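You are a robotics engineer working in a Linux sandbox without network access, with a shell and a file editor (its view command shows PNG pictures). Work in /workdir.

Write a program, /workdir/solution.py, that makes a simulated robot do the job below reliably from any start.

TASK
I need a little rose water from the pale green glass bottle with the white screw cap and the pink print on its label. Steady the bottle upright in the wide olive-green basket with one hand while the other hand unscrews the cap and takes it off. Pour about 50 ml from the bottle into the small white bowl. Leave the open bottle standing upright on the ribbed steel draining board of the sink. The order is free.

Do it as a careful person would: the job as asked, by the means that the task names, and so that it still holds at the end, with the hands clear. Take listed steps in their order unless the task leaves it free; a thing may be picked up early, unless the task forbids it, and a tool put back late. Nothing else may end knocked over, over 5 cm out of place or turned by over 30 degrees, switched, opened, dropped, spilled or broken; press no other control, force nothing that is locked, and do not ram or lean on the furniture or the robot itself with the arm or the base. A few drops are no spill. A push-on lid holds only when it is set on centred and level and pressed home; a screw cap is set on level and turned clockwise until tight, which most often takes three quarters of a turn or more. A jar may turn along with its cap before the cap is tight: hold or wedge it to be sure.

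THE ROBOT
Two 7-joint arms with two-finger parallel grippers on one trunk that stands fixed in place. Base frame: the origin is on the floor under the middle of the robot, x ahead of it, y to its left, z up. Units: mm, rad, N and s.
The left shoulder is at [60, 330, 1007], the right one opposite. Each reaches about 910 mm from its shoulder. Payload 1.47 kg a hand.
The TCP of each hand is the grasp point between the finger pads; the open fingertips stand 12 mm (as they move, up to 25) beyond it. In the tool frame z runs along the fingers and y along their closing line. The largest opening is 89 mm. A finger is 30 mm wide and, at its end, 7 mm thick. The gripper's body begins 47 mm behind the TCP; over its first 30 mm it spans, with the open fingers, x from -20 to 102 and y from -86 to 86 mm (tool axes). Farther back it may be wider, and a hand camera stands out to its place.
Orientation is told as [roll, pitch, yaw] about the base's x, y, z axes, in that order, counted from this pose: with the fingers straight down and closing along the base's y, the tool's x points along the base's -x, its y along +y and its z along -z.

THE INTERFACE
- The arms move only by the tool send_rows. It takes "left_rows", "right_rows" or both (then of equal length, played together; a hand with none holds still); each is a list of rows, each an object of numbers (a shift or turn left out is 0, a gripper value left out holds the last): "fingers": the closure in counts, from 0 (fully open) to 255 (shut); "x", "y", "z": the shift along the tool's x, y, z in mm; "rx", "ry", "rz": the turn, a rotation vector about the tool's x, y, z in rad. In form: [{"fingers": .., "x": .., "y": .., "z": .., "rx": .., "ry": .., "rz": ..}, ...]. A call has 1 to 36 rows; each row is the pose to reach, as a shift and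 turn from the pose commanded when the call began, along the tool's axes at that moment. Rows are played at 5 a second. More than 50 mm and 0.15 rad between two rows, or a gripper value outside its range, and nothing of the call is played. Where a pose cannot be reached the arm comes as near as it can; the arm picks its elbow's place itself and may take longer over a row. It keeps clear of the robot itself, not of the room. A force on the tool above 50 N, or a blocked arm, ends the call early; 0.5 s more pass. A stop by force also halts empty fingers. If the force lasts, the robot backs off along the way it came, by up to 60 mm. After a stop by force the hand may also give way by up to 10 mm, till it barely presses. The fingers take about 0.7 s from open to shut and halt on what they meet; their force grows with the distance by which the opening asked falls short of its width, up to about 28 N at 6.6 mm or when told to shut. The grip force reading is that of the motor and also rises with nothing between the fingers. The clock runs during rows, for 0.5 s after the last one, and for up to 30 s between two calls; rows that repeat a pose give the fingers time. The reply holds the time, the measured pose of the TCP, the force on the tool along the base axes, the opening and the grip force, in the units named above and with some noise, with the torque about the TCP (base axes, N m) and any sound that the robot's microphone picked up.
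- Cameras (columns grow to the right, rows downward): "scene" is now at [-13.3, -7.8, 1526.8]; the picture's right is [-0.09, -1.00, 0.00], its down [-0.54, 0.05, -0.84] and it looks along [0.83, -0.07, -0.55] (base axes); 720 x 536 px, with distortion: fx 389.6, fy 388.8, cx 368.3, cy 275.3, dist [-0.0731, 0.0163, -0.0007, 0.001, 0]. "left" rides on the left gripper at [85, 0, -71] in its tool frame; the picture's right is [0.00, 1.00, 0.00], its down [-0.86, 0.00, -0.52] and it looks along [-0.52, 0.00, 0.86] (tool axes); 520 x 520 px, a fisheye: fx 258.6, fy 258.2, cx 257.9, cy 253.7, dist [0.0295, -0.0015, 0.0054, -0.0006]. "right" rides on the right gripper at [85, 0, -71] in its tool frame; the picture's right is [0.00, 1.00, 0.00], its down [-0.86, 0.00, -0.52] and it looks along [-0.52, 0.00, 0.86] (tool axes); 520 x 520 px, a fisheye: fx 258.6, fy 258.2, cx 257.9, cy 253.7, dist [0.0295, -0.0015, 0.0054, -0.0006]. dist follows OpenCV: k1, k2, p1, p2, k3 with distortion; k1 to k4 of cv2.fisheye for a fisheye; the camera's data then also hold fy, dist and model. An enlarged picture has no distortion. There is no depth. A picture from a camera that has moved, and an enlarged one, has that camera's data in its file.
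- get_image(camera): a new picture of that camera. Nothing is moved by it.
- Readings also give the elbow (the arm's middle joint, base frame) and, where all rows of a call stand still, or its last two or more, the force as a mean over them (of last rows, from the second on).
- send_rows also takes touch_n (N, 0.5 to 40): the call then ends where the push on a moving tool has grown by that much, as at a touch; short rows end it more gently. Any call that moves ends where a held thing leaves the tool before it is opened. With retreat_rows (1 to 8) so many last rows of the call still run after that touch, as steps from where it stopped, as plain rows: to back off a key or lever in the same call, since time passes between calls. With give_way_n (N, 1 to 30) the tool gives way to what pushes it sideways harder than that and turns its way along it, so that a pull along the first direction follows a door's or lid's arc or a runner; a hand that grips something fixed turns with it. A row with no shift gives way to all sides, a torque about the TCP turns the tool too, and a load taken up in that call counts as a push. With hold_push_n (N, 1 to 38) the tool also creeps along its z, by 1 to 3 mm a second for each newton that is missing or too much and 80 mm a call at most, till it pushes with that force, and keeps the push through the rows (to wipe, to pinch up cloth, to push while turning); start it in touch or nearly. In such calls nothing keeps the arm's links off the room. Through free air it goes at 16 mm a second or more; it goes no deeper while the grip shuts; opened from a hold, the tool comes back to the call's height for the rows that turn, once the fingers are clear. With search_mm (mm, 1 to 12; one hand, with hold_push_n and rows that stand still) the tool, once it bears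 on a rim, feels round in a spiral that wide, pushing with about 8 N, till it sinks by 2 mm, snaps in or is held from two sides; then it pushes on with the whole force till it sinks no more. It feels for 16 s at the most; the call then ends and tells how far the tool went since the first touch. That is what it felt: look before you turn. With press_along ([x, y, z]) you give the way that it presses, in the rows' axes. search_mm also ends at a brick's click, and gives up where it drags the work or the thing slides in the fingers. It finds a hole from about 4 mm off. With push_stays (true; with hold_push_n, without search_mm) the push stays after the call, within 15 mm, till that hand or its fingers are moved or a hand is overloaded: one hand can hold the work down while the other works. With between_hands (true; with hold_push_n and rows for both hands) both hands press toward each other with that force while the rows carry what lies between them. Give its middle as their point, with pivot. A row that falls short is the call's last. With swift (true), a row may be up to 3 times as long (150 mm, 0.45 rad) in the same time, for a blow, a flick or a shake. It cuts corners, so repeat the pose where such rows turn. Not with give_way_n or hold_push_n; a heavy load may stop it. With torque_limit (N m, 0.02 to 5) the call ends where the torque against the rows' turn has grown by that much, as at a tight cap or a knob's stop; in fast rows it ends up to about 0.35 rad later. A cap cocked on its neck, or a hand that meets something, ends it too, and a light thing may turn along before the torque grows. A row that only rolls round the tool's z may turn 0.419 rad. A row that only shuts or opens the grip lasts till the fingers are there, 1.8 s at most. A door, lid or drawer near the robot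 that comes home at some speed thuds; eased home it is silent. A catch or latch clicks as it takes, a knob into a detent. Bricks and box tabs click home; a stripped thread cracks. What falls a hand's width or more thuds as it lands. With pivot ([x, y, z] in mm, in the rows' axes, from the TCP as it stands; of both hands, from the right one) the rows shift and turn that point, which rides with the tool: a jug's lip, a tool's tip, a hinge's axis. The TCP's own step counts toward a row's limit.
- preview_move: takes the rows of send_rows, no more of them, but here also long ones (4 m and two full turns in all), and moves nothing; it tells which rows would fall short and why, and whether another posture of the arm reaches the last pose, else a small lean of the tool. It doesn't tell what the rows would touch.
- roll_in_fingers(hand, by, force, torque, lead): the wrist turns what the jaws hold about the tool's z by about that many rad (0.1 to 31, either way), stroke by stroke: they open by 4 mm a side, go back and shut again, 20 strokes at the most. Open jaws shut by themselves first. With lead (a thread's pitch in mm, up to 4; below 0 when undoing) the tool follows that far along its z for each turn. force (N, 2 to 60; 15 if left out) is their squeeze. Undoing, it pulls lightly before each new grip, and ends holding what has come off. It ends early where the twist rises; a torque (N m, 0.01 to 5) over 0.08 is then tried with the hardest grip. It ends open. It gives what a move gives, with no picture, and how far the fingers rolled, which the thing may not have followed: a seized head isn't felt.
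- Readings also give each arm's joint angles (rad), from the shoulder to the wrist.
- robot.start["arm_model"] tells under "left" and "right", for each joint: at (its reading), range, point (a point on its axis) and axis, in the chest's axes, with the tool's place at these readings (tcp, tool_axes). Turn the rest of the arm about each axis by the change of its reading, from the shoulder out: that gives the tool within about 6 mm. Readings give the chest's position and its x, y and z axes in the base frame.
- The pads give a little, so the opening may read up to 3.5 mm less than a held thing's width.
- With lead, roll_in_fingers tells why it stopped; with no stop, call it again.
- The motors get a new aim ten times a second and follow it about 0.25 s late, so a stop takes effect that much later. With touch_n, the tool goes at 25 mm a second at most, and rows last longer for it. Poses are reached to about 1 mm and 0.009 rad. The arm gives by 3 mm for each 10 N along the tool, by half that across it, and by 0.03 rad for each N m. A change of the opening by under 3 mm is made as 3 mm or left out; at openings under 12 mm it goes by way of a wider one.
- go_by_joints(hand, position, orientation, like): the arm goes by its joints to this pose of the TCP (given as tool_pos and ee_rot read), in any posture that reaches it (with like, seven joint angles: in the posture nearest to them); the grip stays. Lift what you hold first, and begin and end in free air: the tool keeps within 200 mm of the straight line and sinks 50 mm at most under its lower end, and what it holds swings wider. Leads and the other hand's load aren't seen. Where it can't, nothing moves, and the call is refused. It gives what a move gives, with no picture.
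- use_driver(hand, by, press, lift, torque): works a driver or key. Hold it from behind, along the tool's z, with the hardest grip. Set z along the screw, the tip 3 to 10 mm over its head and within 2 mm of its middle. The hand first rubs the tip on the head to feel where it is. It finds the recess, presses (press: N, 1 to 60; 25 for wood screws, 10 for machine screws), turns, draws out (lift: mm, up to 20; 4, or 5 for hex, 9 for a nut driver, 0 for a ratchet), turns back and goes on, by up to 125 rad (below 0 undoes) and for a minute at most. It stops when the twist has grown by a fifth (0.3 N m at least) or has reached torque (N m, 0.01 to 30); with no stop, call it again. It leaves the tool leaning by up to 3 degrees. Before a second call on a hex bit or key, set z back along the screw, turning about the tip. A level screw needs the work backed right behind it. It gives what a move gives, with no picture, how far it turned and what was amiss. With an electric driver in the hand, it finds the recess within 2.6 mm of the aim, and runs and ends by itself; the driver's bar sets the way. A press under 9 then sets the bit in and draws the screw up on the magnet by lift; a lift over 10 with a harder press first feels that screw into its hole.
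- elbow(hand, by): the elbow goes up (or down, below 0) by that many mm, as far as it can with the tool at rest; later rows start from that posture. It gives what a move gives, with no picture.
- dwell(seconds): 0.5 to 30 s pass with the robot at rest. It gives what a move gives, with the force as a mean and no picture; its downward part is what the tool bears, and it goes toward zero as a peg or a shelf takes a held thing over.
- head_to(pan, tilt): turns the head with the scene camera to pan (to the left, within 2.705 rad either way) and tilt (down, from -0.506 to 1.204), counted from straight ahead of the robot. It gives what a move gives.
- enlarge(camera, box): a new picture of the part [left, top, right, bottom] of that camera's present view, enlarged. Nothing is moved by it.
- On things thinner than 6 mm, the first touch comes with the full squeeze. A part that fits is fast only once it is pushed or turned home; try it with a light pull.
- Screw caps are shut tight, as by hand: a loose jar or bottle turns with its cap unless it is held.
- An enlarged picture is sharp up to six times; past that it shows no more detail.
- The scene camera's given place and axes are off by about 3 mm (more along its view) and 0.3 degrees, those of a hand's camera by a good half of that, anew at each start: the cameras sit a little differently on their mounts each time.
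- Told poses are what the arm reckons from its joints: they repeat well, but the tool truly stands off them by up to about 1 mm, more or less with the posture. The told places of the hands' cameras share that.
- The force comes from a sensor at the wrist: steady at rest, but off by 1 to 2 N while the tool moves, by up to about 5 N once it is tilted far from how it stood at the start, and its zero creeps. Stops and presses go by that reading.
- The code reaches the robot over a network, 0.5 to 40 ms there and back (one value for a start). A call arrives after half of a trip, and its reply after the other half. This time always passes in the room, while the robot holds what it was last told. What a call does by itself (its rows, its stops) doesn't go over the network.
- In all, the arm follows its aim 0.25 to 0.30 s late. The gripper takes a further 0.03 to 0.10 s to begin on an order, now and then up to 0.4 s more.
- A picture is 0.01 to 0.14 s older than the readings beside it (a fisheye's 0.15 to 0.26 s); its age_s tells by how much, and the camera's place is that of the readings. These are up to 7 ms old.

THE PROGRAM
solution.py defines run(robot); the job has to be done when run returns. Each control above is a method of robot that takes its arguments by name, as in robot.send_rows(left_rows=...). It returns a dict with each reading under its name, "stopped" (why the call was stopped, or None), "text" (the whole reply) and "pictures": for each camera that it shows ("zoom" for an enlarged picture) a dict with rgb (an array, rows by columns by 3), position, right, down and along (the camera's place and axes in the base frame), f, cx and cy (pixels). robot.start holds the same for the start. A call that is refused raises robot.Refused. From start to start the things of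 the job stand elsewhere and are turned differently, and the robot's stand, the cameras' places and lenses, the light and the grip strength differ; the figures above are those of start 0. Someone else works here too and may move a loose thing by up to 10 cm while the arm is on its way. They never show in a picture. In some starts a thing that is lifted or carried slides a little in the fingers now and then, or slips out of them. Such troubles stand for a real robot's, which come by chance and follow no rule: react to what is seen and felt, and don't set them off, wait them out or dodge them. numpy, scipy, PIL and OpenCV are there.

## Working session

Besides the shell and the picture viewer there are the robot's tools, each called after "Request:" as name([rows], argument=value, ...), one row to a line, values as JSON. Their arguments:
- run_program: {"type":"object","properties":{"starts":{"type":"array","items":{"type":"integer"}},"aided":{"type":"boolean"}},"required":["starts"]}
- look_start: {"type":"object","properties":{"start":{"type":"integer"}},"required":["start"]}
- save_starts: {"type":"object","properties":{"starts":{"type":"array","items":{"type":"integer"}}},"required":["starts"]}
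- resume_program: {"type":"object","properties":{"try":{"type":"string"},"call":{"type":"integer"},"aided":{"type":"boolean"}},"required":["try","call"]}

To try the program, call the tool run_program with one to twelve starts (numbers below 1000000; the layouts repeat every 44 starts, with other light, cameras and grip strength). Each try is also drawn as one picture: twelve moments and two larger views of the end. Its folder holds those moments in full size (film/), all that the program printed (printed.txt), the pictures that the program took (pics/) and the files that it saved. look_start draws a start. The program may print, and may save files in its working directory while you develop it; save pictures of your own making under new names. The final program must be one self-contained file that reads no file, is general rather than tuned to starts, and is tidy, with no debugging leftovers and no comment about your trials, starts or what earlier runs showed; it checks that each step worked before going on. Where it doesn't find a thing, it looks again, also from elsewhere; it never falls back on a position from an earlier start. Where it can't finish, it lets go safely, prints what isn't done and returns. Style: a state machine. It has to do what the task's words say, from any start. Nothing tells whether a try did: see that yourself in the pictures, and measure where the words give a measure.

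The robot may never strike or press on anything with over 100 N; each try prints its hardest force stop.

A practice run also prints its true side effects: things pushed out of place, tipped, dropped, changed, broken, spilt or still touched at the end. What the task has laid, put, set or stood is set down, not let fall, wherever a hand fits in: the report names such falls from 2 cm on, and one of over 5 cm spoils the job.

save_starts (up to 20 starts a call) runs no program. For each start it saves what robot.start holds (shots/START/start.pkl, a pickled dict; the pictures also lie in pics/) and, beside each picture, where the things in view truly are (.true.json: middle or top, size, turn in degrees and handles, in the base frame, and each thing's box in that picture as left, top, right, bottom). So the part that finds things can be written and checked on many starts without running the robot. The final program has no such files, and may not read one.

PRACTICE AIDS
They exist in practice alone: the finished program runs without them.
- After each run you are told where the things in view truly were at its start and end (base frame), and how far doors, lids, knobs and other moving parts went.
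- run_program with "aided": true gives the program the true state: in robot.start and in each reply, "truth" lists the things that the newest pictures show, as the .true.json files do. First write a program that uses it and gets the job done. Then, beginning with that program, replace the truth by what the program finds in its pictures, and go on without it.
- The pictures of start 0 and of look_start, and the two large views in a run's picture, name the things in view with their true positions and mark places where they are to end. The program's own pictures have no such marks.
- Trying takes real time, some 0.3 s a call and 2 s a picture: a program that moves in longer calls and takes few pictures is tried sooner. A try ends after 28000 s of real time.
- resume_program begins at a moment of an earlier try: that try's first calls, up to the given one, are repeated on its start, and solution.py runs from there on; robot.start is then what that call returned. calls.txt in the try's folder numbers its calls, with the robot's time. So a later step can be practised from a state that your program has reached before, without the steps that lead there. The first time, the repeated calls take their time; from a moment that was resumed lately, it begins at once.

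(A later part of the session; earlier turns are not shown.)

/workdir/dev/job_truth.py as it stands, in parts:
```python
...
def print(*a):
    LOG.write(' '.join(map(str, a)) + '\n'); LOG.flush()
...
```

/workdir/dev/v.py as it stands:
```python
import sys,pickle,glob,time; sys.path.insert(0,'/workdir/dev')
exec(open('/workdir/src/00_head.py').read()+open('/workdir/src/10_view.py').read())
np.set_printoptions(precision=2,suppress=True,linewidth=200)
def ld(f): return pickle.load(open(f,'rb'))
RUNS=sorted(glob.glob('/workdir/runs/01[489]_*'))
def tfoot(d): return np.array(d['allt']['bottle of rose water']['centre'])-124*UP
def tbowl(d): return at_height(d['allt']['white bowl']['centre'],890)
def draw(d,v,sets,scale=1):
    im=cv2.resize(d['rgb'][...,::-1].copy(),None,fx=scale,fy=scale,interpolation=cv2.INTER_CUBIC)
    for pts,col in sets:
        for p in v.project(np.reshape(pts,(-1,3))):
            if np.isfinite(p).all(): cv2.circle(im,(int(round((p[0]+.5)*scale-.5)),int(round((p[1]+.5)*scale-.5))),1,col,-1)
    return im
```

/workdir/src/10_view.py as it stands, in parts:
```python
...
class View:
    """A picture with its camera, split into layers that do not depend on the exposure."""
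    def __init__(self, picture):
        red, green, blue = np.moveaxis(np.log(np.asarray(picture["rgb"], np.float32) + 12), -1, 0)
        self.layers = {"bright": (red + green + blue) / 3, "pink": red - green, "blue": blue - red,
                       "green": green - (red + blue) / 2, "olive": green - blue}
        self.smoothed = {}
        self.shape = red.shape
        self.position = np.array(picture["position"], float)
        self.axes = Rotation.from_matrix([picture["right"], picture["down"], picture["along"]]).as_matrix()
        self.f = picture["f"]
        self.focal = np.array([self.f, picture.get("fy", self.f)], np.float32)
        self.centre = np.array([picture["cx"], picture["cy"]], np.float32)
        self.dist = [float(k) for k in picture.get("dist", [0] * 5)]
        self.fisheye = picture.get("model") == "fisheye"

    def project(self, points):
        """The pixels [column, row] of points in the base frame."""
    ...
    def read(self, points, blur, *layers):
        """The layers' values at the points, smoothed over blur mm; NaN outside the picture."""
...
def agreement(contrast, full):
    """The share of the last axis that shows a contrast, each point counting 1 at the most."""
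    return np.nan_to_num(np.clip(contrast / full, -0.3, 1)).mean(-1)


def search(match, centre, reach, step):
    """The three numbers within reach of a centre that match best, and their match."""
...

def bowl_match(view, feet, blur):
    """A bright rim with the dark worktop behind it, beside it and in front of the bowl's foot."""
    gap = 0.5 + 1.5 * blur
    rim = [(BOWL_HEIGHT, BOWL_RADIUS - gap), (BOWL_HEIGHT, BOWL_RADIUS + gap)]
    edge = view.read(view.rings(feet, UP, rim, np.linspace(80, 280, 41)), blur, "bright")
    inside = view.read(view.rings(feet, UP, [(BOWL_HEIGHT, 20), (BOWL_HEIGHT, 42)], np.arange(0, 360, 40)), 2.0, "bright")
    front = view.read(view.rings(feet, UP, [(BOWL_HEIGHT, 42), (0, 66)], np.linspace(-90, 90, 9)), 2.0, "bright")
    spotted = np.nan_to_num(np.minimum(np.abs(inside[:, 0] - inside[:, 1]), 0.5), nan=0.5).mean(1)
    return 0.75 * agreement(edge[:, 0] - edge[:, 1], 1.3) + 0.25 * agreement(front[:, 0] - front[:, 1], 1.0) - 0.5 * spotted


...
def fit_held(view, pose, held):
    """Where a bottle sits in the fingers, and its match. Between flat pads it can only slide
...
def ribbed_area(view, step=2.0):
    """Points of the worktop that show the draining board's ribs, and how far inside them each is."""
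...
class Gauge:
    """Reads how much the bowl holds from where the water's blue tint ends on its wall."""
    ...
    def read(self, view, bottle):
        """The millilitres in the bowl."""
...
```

```bash
cd /workdir; cat > src/00_head.py <<'EOF'
"""Pour about 50 ml of rose water into the white bowl and leave the bottle on the draining board.

The left hand steadies the bottle in the basket while the right hand turns the cap off from the
side, stroke by stroke, and lays it on the board. The left hand pours, watched by the right
hand's camera, and stands the bottle back in the basket, because the board is beyond its reach.
The right hand carries it on from there. Units: mm, N, s and ml; angles in degrees unless noted.
"""
import time
import warnings
from collections import Counter, namedtuple
from contextlib import suppress
from enum import Enum
from functools import partial

import cv2
import numpy as np
from scipy import ndimage
from scipy.spatial.transform import Rotation

UP = np.array([0.0, 0.0, 1.0])

# The bottle; heights count from its foot. The outline lists (height, radius).
BOTTLE_RADIUS = 34.0
BOTTLE_OUTLINE = np.array([(0, 34), (35, 34), (70, 34), (105, 34), (140, 34), (160, 31), (185, 22),
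                           (211, 13), (248, 13)], float)
STRIPES, COLLAR_HEIGHT, LIP_HEIGHT = (48.5, 122.0), 232.0, 248.0
CAP_BOTTOM, CAP_PITCH = 235.0, 4.0

# The basket and the bowl; heights count from the worktop. The wall lists (height, inner radius).
WORKTOP, RIB_PITCH = 890.0, 35.0
BASKET_RADIUS, BASKET_HEIGHT, BASKET_FLOOR = 150.0, 78.0, 4.0
BOWL_RADIUS, BOWL_HEIGHT, BOWL_FLOOR = 54.3, 61.0, 3.0
BOWL_WALL = np.array([(-2, 17.5), (3, 22.4), (11, 29.2), (20, 35.9), (27.5, 41.3), (40, 46.5), (61, 52)])

# The grips. A hand comes from the side with its camera up and its fingers dipping a little; its
# grasp point stays a little short of the bottle's axis.
BODY_GRIP_HEIGHT, BODY_GRIP_DIP, BODY_GRIP_SHORT = 112.0, 14.0, 3.0
CAP_GRIP_HEIGHT, CAP_GRIP_DIP, CAP_GRIP_SHORT = 255.0, 30.0, 9.0
BODY_WIDTHS, CAP_WIDTHS = (62.0, 71.0), (28.5, 35.0)
OPEN, ROUND_CAP, SHUT = 0, 115, 255
STAND_OFFS = ((240, 110), (150, 60), (75, 20))    # back and up from the grip, on the way to it
DROOP = 1.5                                       # of a hand under the bottle's weight
MOST_SLIDE = 15.0                                 # of the bottle in the fingers
CARRY_HEIGHT = WORKTOP + BASKET_HEIGHT + 55       # of the bottle's foot

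# The pour.
WANTED_ML, TOLERANCE_ML = 50.0, 5.0
RUNNING_ML = 7.0                                  # what the gauge misses while the water runs
STOP_LAG = 1.2                                    # from a picture to the end of the stream
SLOW_FLOW = 3.0                                   # ml a second; below it the bottle tips further
SAFE_TILT, DRY_TILT, CAREFUL_TILT, LAST_TILT = 60.0, 79.0, 85.0, 102.0
MOST_WEIGHT_POURED = 1.8

# The robot.
SHOULDER = {"left": np.array([60.0, 330.0, 1007.0]), "right": np.array([60.0, -330.0, 1007.0])}
CAMERA_IN_TOOL = np.array([85.0, 0.0, -71.0])
HAND_CORNERS = np.array(
    [(sx * x, sy * y, z) for sx in (-1, 1) for sy in (-1, 1) for x, y, z in
     [(15, 48, 18), (15, 55, -20), (8, 82, -62), (24, 50, -48), (38, 48, -150), (45, 45, -250)]]
    + [(x, sy * 17, z) for sy in (-1, 1) for x, z in
       [(-56, -82), (-56, -118), (109, -85), (93, -63), (72, -75)]], float)


class Failed(Exception):
    """A step that could not be done."""


# ---------------------------------------------------------------------------------------------
# Geometry
# ---------------------------------------------------------------------------------------------

Pose = namedtuple("Pose", "p R")
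FINGERS_DOWN = np.diag([-1.0, 1.0, -1.0])


def turn(rotation_vector):
    return Rotation.from_rotvec(rotation_vector).as_matrix()


def rotvec(R):
    return Rotation.from_matrix(R).as_rotvec()


def heading(yaw):
    return np.array([np.cos(np.radians(yaw)), np.sin(np.radians(yaw)), 0.0])


def yaw_of(v):
    return float(np.degrees(np.arctan2(v[1], v[0])))


def apart(a, b):
    """The level distance between points."""
    return np.linalg.norm(np.subtract(a, b)[..., :2], axis=-1)


def at_height(p, z):
    return np.array([p[0], p[1], z])


def from_side(yaw, dip):
    """Tool axes with the camera up and the fingers pointing along yaw, dip below the level."""
    z = np.cos(np.radians(dip)) * heading(yaw) - np.sin(np.radians(dip)) * UP
    y = heading(yaw - 90)
    return np.column_stack([np.cross(y, z), y, z])


def shifted(pose, back=0.0, up=0.0):
    return Pose(pose.p - back * pose.R[:, 2] + up * UP, pose.R)


def blend(a, b, t):
    return Pose(a.p + t * (b.p - a.p), turn(t * rotvec(b.R @ a.R.T)) @ a.R)


def reach_to_spare(hand, pose):
    """How much farther the wrist could go from the shoulder with the tool at this pose."""
    wrist = pose.R.T @ (pose.p - SHOULDER[hand]) - [0, 0, 247]
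    return 649 - np.hypot(wrist[2], np.hypot(wrist[0], wrist[1]) - 76)


def on_cap(foot, yaw, up=0.0):
    """The pose of a hand on the cap of a bottle that stands at foot."""
    R = from_side(yaw, CAP_GRIP_DIP)
    return Pose(foot + (CAP_GRIP_HEIGHT + up) * UP - CAP_GRIP_SHORT * R[:, 2], R)


class Bottle(namedtuple("Bottle", "foot axis")):
    """Where the bottle is, in the base frame or in the frame of the hand that holds it."""

    def at(self, height):
        return self.foot + height * self.axis

    @property
    def tilt(self):
        return float(np.degrees(np.arccos(np.clip(self.axis[2], -1, 1))))

    def in_tool(self, pose):
        return Bottle(pose.R.T @ (self.foot - pose.p), pose.R.T @ self.axis)

    def in_base(self, pose):
        return Bottle(pose.p + pose.R @ self.foot, pose.R @ self.axis)

    def standing(self, foot, yaw):
        """The pose in which a hand that holds the bottle so has it upright at foot."""
        dip = np.degrees(np.arctan2(-self.axis[2], self.axis[0])) - DROOP
        R = from_side(yaw, np.clip(dip, 6, 32))
        return Pose(foot - R @ self.foot, R)

    def skin(self):
        """Points all over the glass, in the frame of the hand."""
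        angles = np.arange(16) * np.pi / 8
        ring = np.outer(np.cos(angles), [0, 1, 0]) + np.outer(np.sin(angles), np.cross(self.axis, [0, 1, 0]))
        return np.vstack([self.at(h) + r * ring for h, r in BOTTLE_OUTLINE])


class Pouring:
    """The left hand's poses for tipping the bottle about its lip, clear of what stands below."""
    LIP_SHORT, LIP_ABOVE, CLEARANCE = 10.0, 42.0, 14.0

    def __init__(self, held, bowl, basket):
        self.held, self.bowl, self.basket = held, bowl, basket
        self.yaw = min(range(-70, -30, 3), key=self.cost)

    def cost(self, yaw):
        spare = min(reach_to_spare("left", self.pose(tilt, yaw)) for tilt in (0, SAFE_TILT, DRY_TILT, LAST_TILT))
        lip = self.held.in_base(self.pose(88, yaw)).at(LIP_HEIGHT)
        return lip[2] + 5 * max(0, 25 - spare) + 0.5 * abs(yaw + 48)

    def pose(self, tilt, yaw=None):
        yaw = self.yaw if yaw is None else yaw
        upright, toward = self.held.standing(self.bowl, yaw).R, heading(yaw + 90)
        R, far_tipped = (turn(np.radians(t) * np.cross(UP, toward)) @ upright for t in (tilt, max(tilt, SAFE_TILT)))
        p = at_height(self.bowl - self.LIP_SHORT * toward - far_tipped @ self.held.at(LIP_HEIGHT), 0)
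        corners = p + np.vstack([HAND_CORNERS, self.held.skin()]) @ R.T
        below = WORKTOP + np.maximum(BASKET_HEIGHT * (apart(corners, self.basket) < BASKET_RADIUS + 18),
                                     BOWL_HEIGHT * (apart(corners, self.bowl) < BOWL_RADIUS + 12))
        lowest = np.interp(tilt, (0, SAFE_TILT, DRY_TILT), (CARRY_HEIGHT, CARRY_HEIGHT - 20, WORKTOP))
        z = max((np.maximum(below + self.CLEARANCE, lowest) - corners[:, 2]).max(),
                WORKTOP + BOWL_HEIGHT + self.LIP_ABOVE - (R @ self.held.at(LIP_HEIGHT))[2])
        return Pose(p + z * UP, R)

    def path(self, first, last):
        return [self.pose(tilt) for tilt in np.linspace(first, last, 2 + int(abs(last - first) / 6))]

    def watching(self):
        """The right hand's pose for looking into the bowl past the bottle."""
        choices = []
        for bearing in range(40, 100, 5):
            for distance in (230, 260, 300, 340):
                eye = at_height(self.bowl - distance * heading(bearing), WORKTOP + 385)
                R = from_side(min(bearing, (bearing + yaw_of(eye - SHOULDER["right"])) / 2), 30)
                pose = Pose(eye - R @ CAMERA_IN_TOOL, R)
                cost = (abs(bearing - self.yaw - 140) + 0.1 * distance + 5 * max(0, 30 - reach_to_spare("right", pose))
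                        + max(0, pose.p[0] - self.basket[0] - 70))
                choices.append((cost, pose))
        return min(choices, key=lambda choice: choice[0])[1]


EOF
cat > src/30_hand.py <<'EOF'


# ---------------------------------------------------------------------------------------------
# The robot
# ---------------------------------------------------------------------------------------------

class Body:
    """The robot's controls, with its newest readings."""
    PICTURE_AGE = 0.3

    def __init__(self, robot):
        self.robot = robot
        self.readings = robot.start

    def call(self, control, **arguments):
        try:
            reply = getattr(self.robot, control)(**arguments)
        except self.robot.Refused as refusal:
            raise Failed(f"{control} was refused: {refusal}") from refusal
        if "left_tool_pos" in reply:
            self.readings = reply
        return reply

    def view(self, camera):
        time.sleep(self.PICTURE_AGE)
        return View(self.call("get_image", camera=camera)["pictures"][camera])

    def close_up(self, camera, wide, point, radius):
        """An enlarged view of what lies within radius of a point, given a wide view from there;
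        the wide view itself if that is close already."""
        u, v = wide.project(point)
        half = radius * wide.f / np.linalg.norm(point - wide.position)
        rows, columns = wide.shape
        box = np.clip([u - half, v - half, u + half, v + half], 0, [columns, rows, columns, rows])
        if half > 0.3 * rows or min(box[2] - box[0], box[3] - box[1]) < half:
            return wide
        reply = self.call("enlarge", camera=camera, box=[int(round(side)) for side in box])
        return View(reply["pictures"]["zoom"])


class Hand:
    """One arm, moved by poses in the base frame. aim is the pose that it was last told."""

    def __init__(self, body, name):
        self.body, self.name = body, name
        self.aim = self.pose

    def reading(self, what):
        return self.body.readings[f"{self.name}_{what}"]

    @property
    def pose(self):
        R = Rotation.from_euler("xyz", self.reading("ee_rot")).as_matrix() @ FINGERS_DOWN
        return Pose(np.array(self.reading("tool_pos"), float), R)

    def grips(self, widths):
        return widths[0] < self.reading("grip_width") < widths[1]

    def play(self, poses, fingers=None, **options):
        """Goes through the poses, one a row. Returns why it stopped early, or None."""
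        for first in range(0, len(poses), 36):
            part, rows = poses[first:first + 36], []
            for pose in part:
                step = np.r_[self.aim.R.T @ (pose.p - self.aim.p), rotvec(self.aim.R.T @ pose.R)]
                rows.append(dict(zip(("x", "y", "z", "rx", "ry", "rz"), map(float, step))))
                if fingers is not None:
                    rows[-1]["fingers"] = fingers
            stopped = self.body.call("send_rows", **{self.name + "_rows": rows}, **options)["stopped"]
            now, self.aim = self.pose, part[-1]
            if stopped:
                self.aim = now
                return stopped
            if np.linalg.norm(now.p - self.aim.p) > 8 or np.linalg.norm(rotvec(now.R @ self.aim.R.T)) > 0.06:
                self.aim = now
                return "it is out of reach"
        return None

    def move(self, *stations, step=35.0, swing=0.11, **options):
        """Goes through the stations in straight lines, easing in and out, by at most step mm and
        swing rad a row. Returns why it stopped early, or None."""
        stations = [self.aim, *stations]
        lengths = [max(np.linalg.norm(b.p - a.p) / step, np.linalg.norm(rotvec(b.R @ a.R.T)) / swing, 1e-6)
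                   for a, b in zip(stations, stations[1:])]
        marks = np.r_[0, np.cumsum(lengths)]
        if marks[-1] < 0.02 and "fingers" not in options:
            return None
        count = int(np.ceil(marks[-1])) + (2 if marks[-1] > 1 else 0)
        speed = np.minimum(3, np.minimum(np.arange(count), np.arange(count)[::-1]) + 1)
        poses = []
        for mark in np.cumsum(speed) / speed.sum() * marks[-1]:
            i = min(np.searchsorted(marks, mark, side="right"), len(lengths)) - 1
            poses.append(blend(stations[i], stations[i + 1], (mark - marks[i]) / lengths[i]))
        return self.play(poses, **options)

    def go(self, *stations, **options):
        """A move that has to arrive."""
        stopped = self.move(*stations, **options)
        if stopped:
            raise Failed(f"the {self.name} hand did not get to {stations[-1].p.round()}: {stopped}")

    def feel(self, pose, newton, step, **options):
        """Goes straight toward a pose until it meets that force. Tells whether it did."""
        start, way = self.aim, pose.p - self.aim.p
        stopped = self.move(pose, step=step, touch_n=newton, **options)
        if stopped and "row's line" in stopped:
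            self.aim = blend(start, pose, np.clip((self.pose.p - start.p) @ way / (way @ way), 0, 1))
        return stopped is not None

    def swing_to(self, pose, posture):
        """Goes by the joints to a pose, in the posture nearest to the given one."""
        with warnings.catch_warnings():
            warnings.simplefilter("ignore")
            angles = Rotation.from_matrix(pose.R @ FINGERS_DOWN).as_euler("xyz")
        self.body.call("go_by_joints", hand=self.name, position=pose.p.tolist(),
                       orientation=angles.tolist(), like=list(posture))
        self.aim = pose if np.linalg.norm(self.pose.p - pose.p) < 4 else self.pose

    def grip(self, fingers):
        self.body.call("send_rows", **{self.name + "_rows": [{"fingers": fingers}]})

    def force(self):
        """The force on the tool, as last read."""
        return np.array(self.reading("contact_force"))
EOF
cat > src/50_job.py <<'EOF'


# ---------------------------------------------------------------------------------------------
# The job
# ---------------------------------------------------------------------------------------------

# How to look for a thing: the height of its foot, a ball (height, radius) that holds it, the first
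# step of the search, and the match that is asked where it is expected and where it is not.
Thing = namedtuple("Thing", "name match level middle radius step likely sure")
BOTTLE = Thing("bottle", bottle_match, WORKTOP + BASKET_FLOOR, 130, 150, 5, 0.33, 0.4)
BOWL = Thing("bowl", bowl_match, WORKTOP, 15, 80, 6, 0.34, 0.65)
BASKET = Thing("basket", basket_match, WORKTOP, 60, 200, 10, 0.33, 0.42)
HELD_MATCH = 0.17

# The hands wait beside the head's view, with the right elbow turned in and away from the fridge.
READY = {"left": (Pose(np.array([600.0, 420.0, 1130.0]), from_side(-10, 14)), (-1.6, 0.55, 1.8, 2.5, 0.2, -0.45, -0.7)),
         "right": (Pose(np.array([570.0, -350.0, 1150.0]), from_side(0, 25)), (1.65, 1.1, -2.0, 2.35, 2.1, 0.75, -1.25))}
# The head's pan and tilt (rad) and the hands' shift for each look round.
LOOKOUTS = ((0.0, 0.58, (0, 0, 0)), (0.3, 0.7, (-20, 70, 70)), (-0.3, 0.7, (20, -70, 50)))
BOARD_YAW = 10.0


class State(Enum):
    SURVEY = "survey"
    GRASP = "grasp"
    UNSCREW = "unscrew"
    LAY_CAP = "lay_cap"
    LIFT = "lift"
    AIM = "aim"
    TIP = "tip"
    POUR = "pour"
    TIP_BACK = "tip_back"
    TO_BASKET = "to_basket"
    TO_BOARD = "to_board"
    RELEASE = "release"
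    CHECK = "check"
    DONE = "done"


class Job:
    """A state machine: each state is a method that checks its own work and returns the next state."""
    MOST_VISITS = 10

    def __init__(self, robot):
        self.body = Body(robot)
        self.left, self.right = Hand(self.body, "left"), Hand(self.body, "right")
        self.carrier, self.watcher = self.left, self.right
        self.state, self.visits = State.SURVEY, Counter()
        self.places = {}            # the foot of each thing, as last seen
        self.board = None           # the draining board's points, and how far inside it they are
        self.taken_spots = []       # on the board
        self.held = None            # the bottle in the carrier's frame
        self.tare = 0.0             # the carrier's upward force reading when empty
        self.pouring = None
        self.cap_off, self.poured, self.on_board = False, None, False

    def run(self):
        try:
            while self.state is not State.DONE:
                self.visits[self.state] += 1
                if self.visits[self.state] > self.MOST_VISITS:
                    raise Failed("it was tried too often")
                self.state = getattr(self, self.state.value)()
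        except Failed as trouble:
            print(f"Stopped at the step '{self.state.value}': {trouble}.")
            self.let_go()
        self.report()

    def report(self):
        print("The cap is off." if self.cap_off else "NOT DONE: taking the cap off.")
        if self.poured is None or abs(self.poured - WANTED_ML) > 2 * TOLERANCE_ML:
            print(f"NOT DONE: pouring about {WANTED_ML:.0f} ml into the bowl.")
        if self.poured is not None:
            print(f"The bowl holds about {self.poured:.0f} ml.")
        print("The bottle stands on the draining board." if self.on_board and self.state is State.DONE
              else "NOT DONE: standing the bottle on the draining board.")

    # Looking ---------------------------------------------------------------------------------

    def find(self, thing, *cameras, anywhere=False):
        """Looks for a thing round its last place, or all over the worktop, with one camera after
        another. Tells whether one of them saw it."""
        centre, reach = ((780, 0, thing.level), (330, 550, 0)) if anywhere else (self.places[thing], (130, 130, 0))
        for camera in cameras:
            wide = self.body.view(camera)
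            place, _ = search(partial(thing.match, wide), centre, reach, thing.step)
            close = self.body.close_up(camera, wide, place + thing.middle * UP, thing.radius)
            place, match = search(partial(thing.match, close), place, (18, 18, 0), 3.0)
            if match > (thing.sure if anywhere else thing.likely):
                self.places[thing] = place
                return True
        return False

    def find_again(self, thing, *cameras):
        if not self.find(thing, *cameras) and not self.find(thing, *cameras, anywhere=True):
            raise Failed(f"the {thing.name} is not to be seen")

    def see_held(self):
        """Sees how the bottle sits in the carrier's fingers. Tells whether a camera showed it."""
        for camera in (self.watcher.name, "scene"):
            view = self.body.close_up(camera, self.body.view(camera), self.bottle.at(110), 165)
            held, match = fit_held(view, self.carrier.pose, self.held)
            if match > HELD_MATCH:
                self.held = held
                return True
        return False

    def check_held(self):
        if self.load() < 3.5 or not self.see_held():
            raise Failed("the bottle is not in the fingers")

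    @property
    def bottle(self):
        return self.held.in_base(self.carrier.pose)

    @property
    def has_slid(self):
        return abs(-self.held.foot @ self.held.axis - BODY_GRIP_HEIGHT) > MOST_SLIDE

    def load(self):
        """The weight that the carrier bears."""
        return self.tare - self.carrier.force()[2]

    def board_spot(self, margin, wish):
        """A free spot that far inside the ribs and clear of the basket, toward a wished point."""
        points, inside = self.board
        cost = (apart(points, wish) + 5 * np.maximum(0, margin - inside)
                + 5 * np.maximum(0, BASKET_RADIUS + 95 - apart(points, self.places[BASKET])))
        for spot in self.taken_spots:
            cost += 10 * np.maximum(0, 85 - apart(points, spot))
        return points[np.argmin(cost)]

    def bottle_spot(self):
        points, inside = self.board
        return self.board_spot(55, np.average(points, 0, inside) - (30, 0, 0))

    # Moving ----------------------------------------------------------------------------------

    def yaw_to(self, hand, place):
        """A hand comes from its shoulder, turned a little away from the other hand."""
        return yaw_of(place - SHOULDER[hand.name]) + (8 if hand is self.right else -8)

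    def on_bottle(self, hand):
        foot = self.places[BOTTLE]
        R = from_side(self.yaw_to(hand, foot), BODY_GRIP_DIP)
        return Pose(foot + BODY_GRIP_HEIGHT * UP - BODY_GRIP_SHORT * R[:, 2], R)

    def stand_off(self, hand):
        """Brings a hand to where it sees the bottle's place and is out of the other hand's way."""
        hand.go(shifted(self.on_bottle(hand), *STAND_OFFS[0]))

    def carry(self, pose):
        """Takes the upright bottle to a pose: first up, if that is higher, and then across."""
        aim = self.carrier.aim
        self.carrier.go(shifted(aim, up=max(0, pose.p[2] - aim.p[2])), pose, step=25)

    def set_down(self, spot, yaw):
        """Stands the bottle on a spot, by touch. Tells whether it stands there, upright."""
        hand = self.carrier
        if apart(self.bottle.foot, spot) > 35:
            self.carry(self.held.standing(at_height(spot, CARRY_HEIGHT), yaw))
        for _ in range(3):
            self.see_held()
            hand.go(self.held.standing(at_height(spot, max(self.bottle.foot[2], spot[2] + 15)), yaw), step=15)
            if not hand.feel(self.held.standing(spot + 12 * UP, yaw), 5, step=5):
                hand.feel(self.held.standing(spot - 20 * UP, yaw), 5, step=2.5)
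            if self.load() < 6.5 and self.see_held():
                if self.bottle.foot[2] > spot[2] + 11:
                    break
                if self.bottle.tilt < 6:
                    self.places[BOTTLE] = at_height(self.bottle.foot, spot[2])
                    return True
        self.carry(self.held.standing(at_height(spot, CARRY_HEIGHT), yaw))
        return False

    # The states ------------------------------------------------------------------------------

    def survey(self):
        if self.visits[State.SURVEY] > len(LOOKOUTS):
            missing = [thing.name for thing in (BOTTLE, BASKET, BOWL) if thing not in self.places]
            raise Failed("not to be seen: " + ", ".join(missing + ["draining board"] * (self.board is None)))
        pan, tilt, shift = LOOKOUTS[self.visits[State.SURVEY] - 1]
        for hand in (self.left, self.right):
            pose, posture = READY[hand.name]
            if self.visits[State.SURVEY] == 1:
                hand.swing_to(pose, posture)
            hand.go(Pose(pose.p + shift, pose.R))
        self.body.call("head_to", pan=pan, tilt=tilt)
        for thing in (BOTTLE, BASKET, BOWL):
            if thing not in self.places:
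                self.find(thing, "scene", "right", "left", anywhere=True)
        if self.board is None:
            points, inside = ribbed_area(self.body.view("right"))
            if inside.max(initial=0) > 60:
                self.board = points, inside
        return State.GRASP if len(self.places) == 3 and self.board else State.SURVEY

    def grasp(self):
        """The carrier takes hold of the standing bottle, and looks at it again on the way."""
        hand = self.carrier
        for stand_off in STAND_OFFS:
            expected = self.places[BOTTLE]
            hand.go(shifted(self.on_bottle(hand), *stand_off))
            self.find_again(BOTTLE, hand.name, self.watcher.name, "scene")
            if apart(expected, self.places[BOTTLE]) > 25:
                return State.GRASP
        if not hand.feel(self.on_bottle(hand), 3.0, step=5):
            self.tare = hand.force()[2]
            hand.grip(SHUT)
            if hand.grips(BODY_WIDTHS):
                foot, axis = Bottle(self.places[BOTTLE], UP).in_tool(hand.pose)
                self.held = Bottle(foot * (1, 0, 1), axis * (1, 0, 1))
                return State.LIFT if self.cap_off else State.UNSCREW
            hand.grip(OPEN)
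        hand.go(shifted(hand.aim, *STAND_OFFS[-1]))
        return State.GRASP

    def unscrew(self):
        """The right hand turns the cap, stroke by stroke, until a light pull lifts it off."""
        hand, expected = self.right, self.bottle.at(CAP_BOTTOM)
        self.stand_off(hand)
        if not self.see_held() or self.bottle.tilt > 6:
            return State.RELEASE
        foot = at_height((expected + self.bottle.at(CAP_BOTTOM)) / 2, BOTTLE.level)
        middle = yaw_of(foot - SHOULDER["right"])
        half = max(a for a in range(15, 36) if a == 15 or reach_to_spare("right", on_cap(foot, middle + a, 45)) > 12)
        yaws, rise = middle + np.linspace(-half, half, 12), 0.0
        hand.go(shifted(on_cap(foot, yaws[0]), back=70), fingers=ROUND_CAP)
        if hand.feel(on_cap(foot, yaws[0]), 5, step=5):
            hand.go(shifted(hand.aim, back=70))
            return State.UNSCREW
        for _ in range(900 // (2 * half)):
            free = hand.force()
            hand.grip(SHUT)
            if not hand.grips(CAP_WIDTHS):
                break
            closing = hand.aim.R[:, 1]
            foot = foot + np.clip(0.3 * (hand.force() - free) @ closing, -2, 2) * closing
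            hand.go(*[on_cap(foot, yaw, rise + CAP_PITCH * (yaw - yaws[0]) / 360) for yaw in yaws[1:]], swing=0.13)
            rise += CAP_PITCH * 2 * half / 360
            if not hand.feel(on_cap(foot, yaws[-1], rise + 12), 4, step=3):
                hand.move(on_cap(foot, yaws[-1], 45))
                if hand.grips(CAP_WIDTHS):
                    self.cap_off = True
                    return State.LAY_CAP
                break
            hand.go(on_cap(foot, yaws[-1], rise))
            hand.grip(ROUND_CAP)
            hand.go(*[on_cap(foot, yaw, rise) for yaw in yaws[-2::-1]], swing=0.14)
        hand.grip(ROUND_CAP)
        hand.go(shifted(hand.aim, back=70))
        self.cap_off = self.neck_is_bare()
        return State.LIFT if self.cap_off else State.UNSCREW

    def neck_is_bare(self):
        self.stand_off(self.right)
        bottle = self.bottle
        view = self.body.close_up("right", self.body.view("right"), bottle.at(CAP_BOTTOM), 50)
        return bare_neck_match(view, bottle) > 0.5

    def lay_cap(self):
        """The cap goes on the draining board, beyond the spot that is meant for the bottle."""
        hand, kept_free = self.right, self.bottle_spot()
        spot = self.board_spot(28, kept_free + (85, -70, 0))
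        down = on_cap(spot - CAP_BOTTOM * UP, BOARD_YAW)
        hand.move(Pose(at_height(down.p, hand.aim.p[2]), down.R), shifted(down, up=22))
        if hand.grips(CAP_WIDTHS) and not hand.feel(shifted(down, up=-10), 3, step=2):
            raise Failed("the cap did not meet the board")
        if not hand.grips(CAP_WIDTHS):
            print("The cap has slipped out of the fingers.")
        hand.grip(ROUND_CAP)
        self.taken_spots.append(spot)
        hand.go(shifted(hand.aim, up=30), shifted(down, back=100, up=200))
        return State.LIFT

    def lift(self):
        self.watcher.go(shifted(self.on_bottle(self.watcher), *STAND_OFFS[0]), fingers=OPEN)
        self.carrier.move(shifted(self.carrier.aim, up=CARRY_HEIGHT - BOTTLE.level), step=20)
        if self.load() < 3.5:
            return State.RELEASE
        if not self.see_held() or self.has_slid:
            return State.TO_BASKET
        self.find_again(BASKET, self.watcher.name, "scene")
        return State.AIM if self.poured is None else State.TO_BOARD

    def aim(self):
        """The bottle goes beside the bowl, and the right hand to where it sees into the bowl."""
        expected = self.places[BOWL]
        self.stand_off(self.right)
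        self.pouring = Pouring(self.held, expected, self.places[BASKET])
        self.carry(self.pouring.pose(0))
        self.right.go(self.pouring.watching())
        if not self.find(BOWL, "right"):
            self.stand_off(self.right)
            self.find_again(BOWL, "scene", "right")
            return State.AIM
        return State.TIP if apart(expected, self.places[BOWL]) < 25 else State.AIM

    def tip(self):
        """Tips the bottle to just before it runs, with a look at it and at the bowl on the way."""
        for first, last in ((0, SAFE_TILT), (SAFE_TILT, DRY_TILT)):
            self.left.go(*self.pouring.path(first, last), step=20, swing=0.07)
            self.check_held()
            if self.has_slid:
                return State.TIP_BACK
            self.pouring.held = self.held
        if not self.find(BOWL, "right") or apart(self.places[BOWL], self.pouring.bowl) > 25:
            return State.TIP_BACK
        self.pouring.bowl = self.places[BOWL]
        self.left.go(self.pouring.pose(DRY_TILT), step=10)
        return State.POUR

    def pour(self):
        """Lets the water run until the gauge shows enough, and reads it again when it is still."""
        look = partial(self.body.close_up, "right", self.body.view("right"), self.places[BOWL] + BOWL.middle * UP, BOWL.radius)
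        gauge = Gauge(look(), self.places[BOWL], self.bottle)
        full, tilt, self.poured = self.load(), DRY_TILT, 0.0
        for _ in range(4):
            self.left.go(*self.pouring.path(DRY_TILT, tilt), swing=0.03)
            readings = []
            while tilt < LAST_TILT and full - self.load() < MOST_WEIGHT_POURED:
                readings.append((self.body.readings["time_s"], gauge.read(look(), self.bottle)))
                volume, flow = trend(readings[-4:])
                if len(readings) > 1 and volume + RUNNING_ML + STOP_LAG * flow > WANTED_ML:
                    break
                if flow < SLOW_FLOW:
                    tilt += 1.5 if tilt < CAREFUL_TILT else 0.5
                if self.left.play([self.pouring.pose(tilt)]):
                    raise Failed("the pour was disturbed")
            self.left.go(self.pouring.pose(DRY_TILT), step=20)
            self.body.call("dwell", seconds=1.5)
            self.poured = gauge.read(look(), self.bottle)
            if self.poured > WANTED_ML - TOLERANCE_ML:
                break
            tilt -= 1.0
        return State.TIP_BACK

    def tip_back(self):
        self.left.go(*self.pouring.path(self.bottle.tilt, 0), step=20, swing=0.08)
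        self.stand_off(self.right)
        return State.AIM if self.poured is None and not self.has_slid else State.TO_BASKET

    def to_basket(self):
        hand = self.carrier
        self.find_again(BASKET, self.watcher.name, "scene")
        spot = at_height(self.places[BASKET] - (10, 0, 0), BOTTLE.level)
        self.see_held()
        return State.RELEASE if self.set_down(spot, self.yaw_to(hand, spot)) else State.TO_BASKET

    def to_board(self):
        spot = self.bottle_spot()
        self.on_board = self.set_down(spot, BOARD_YAW)
        self.taken_spots.append(spot)
        return State.RELEASE if self.on_board else State.TO_BOARD

    def release(self):
        hand = self.carrier
        hand.grip(OPEN)
        self.held = None
        hand.go(shifted(hand.aim, 75, 25), shifted(hand.aim, 130, 110) if self.on_board
                else shifted(self.on_bottle(hand), *STAND_OFFS[0]))
        if self.poured is not None:
            self.carrier, self.watcher = self.right, self.left
        return State.CHECK if self.on_board else State.GRASP

    def check(self):
        expected = self.places[BOTTLE]
        self.find_again(BOTTLE, "right", "left", "scene")
        if apart(expected, self.places[BOTTLE]) > 25:
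            raise Failed("the bottle is not where it was stood")
        return State.DONE

    def let_go(self):
        """After a failure: what is held is set down, and the hands draw back."""
        with suppress(Failed):
            if self.state in (State.UNSCREW, State.LAY_CAP):
                if self.cap_off:
                    self.right.feel(Pose(at_height(self.right.aim.p, WORKTOP), self.right.aim.R), 3, step=5)
                self.right.grip(ROUND_CAP)
                self.right.go(shifted(self.right.aim, up=40), shifted(self.right.aim, back=100, up=100))
        with suppress(Failed):
            if self.held is not None and self.load() > 3.5:
                if self.state in (State.AIM, State.TIP, State.POUR, State.TIP_BACK):
                    self.tip_back()
                spot = at_height(self.places[BASKET], BOTTLE.level)
                if not self.set_down(spot, self.yaw_to(self.carrier, spot)):
                    self.carrier.feel(Pose(at_height(self.carrier.aim.p, WORKTOP + 90), self.carrier.aim.R), 5, step=4)
        with suppress(Failed):
            if self.held is not None and self.load() < 6.5:
                self.release()


def trend(readings):
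    """The present volume and the flow, from the last few (time, volume) readings."""
    times, volumes = np.transpose(readings)
    if len(readings) < 2:
        return volumes[-1], 0.0
    flow, volume = np.polyfit(times - times[-1], volumes, 1)
    return volume, max(flow, 0.0)


def run(robot):
    Job(robot).run()
EOF
python3 - <<'EOF'
s=open('/workdir/src/10_view.py').read()
s=s.replace('''def bowl_match(''','''def bare_neck_match(view, bottle):
    """Green glass above the collar, where the white cap was."""
    feet = bottle.foot + np.arange(-8, 9)[:, None] * bottle.axis
    rings = view.rings(feet, bottle.axis, [(COLLAR_HEIGHT, 15.5), (COLLAR_HEIGHT - 10, 13), (COLLAR_HEIGHT + 10, 13)],
                       np.linspace(-40, 40, 5))
    pink = view.read(rings, 0.7, "pink")
    collar = np.argmax(agreement(pink[:, 0] - pink[:, 1], 0.2))
    return agreement(pink[collar, 0] - pink[collar, 2], 0.12)


def bowl_match(''')
s=s.replace('''        self.layers = {"bright": (red + green + blue) / 3, "pink": red - green, "blue": blue - red,
                       "green": green - (red + blue) / 2, "olive": green - blue}''','''        self.layers = {"bright": (red + green + blue) / 3, "pink": red - green, "blue": blue - red, "olive": green - blue}''')
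open('/workdir/src/10_view.py','w').write(s)
EOF
cat src/00_head.py src/10_view.py src/30_hand.py src/50_job.py > /tmp/sol.py; python3 -m pyflakes /tmp/sol.py; wc /tmp/sol.py; head -5 src/10_view.py; cd dev; cat > t14.py <<'EOF'
from v import *
for t in ('b150_left','b75_left','a0_right','f0_right','g150_right','f1_left'):
    print(t,np.round([bare_neck_match(View(d),Bottle(tfoot(d),UP)) for r in RUNS[4:] for d in [ld(r+'/'+t+'.pkl')]],2))
EOF
python3 t14.py
```

```text
  921  5045 44297 /tmp/sol.py


# ---------------------------------------------------------------------------------------------
# Seeing: models of the things are laid over the pictures and moved until they fit
# ---------------------------------------------------------------------------------------------
b150_left [-0.1  -0.23 -0.12 -0.19 -0.22 -0.09 -0.13 -0.2  -0.12 -0.2  -0.21 -0.12]
b75_left [ 0.01 -0.   -0.02 -0.01 -0.   -0.01 -0.14 -0.13  0.02  0.01 -0.1  -0.07]
a0_right [-0.15 -0.09 -0.14 -0.13 -0.16 -0.22 -0.15 -0.16  0.   -0.08 -0.18 -0.14]
f0_right [0.94 0.45 0.98 0.94 0.86 0.98 0.88 0.96 0.93 0.98 0.6  0.83]
g150_right [0.88 0.93 0.96 0.93 0.99 0.98 0.79 0.94 0.91 0.95 0.99 0.95]
f1_left [1.   1.   0.86 1.   1.   0.98 0.95 1.   1.   1.   0.81 1.  ]
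python3.13: No module named pyflakes
```

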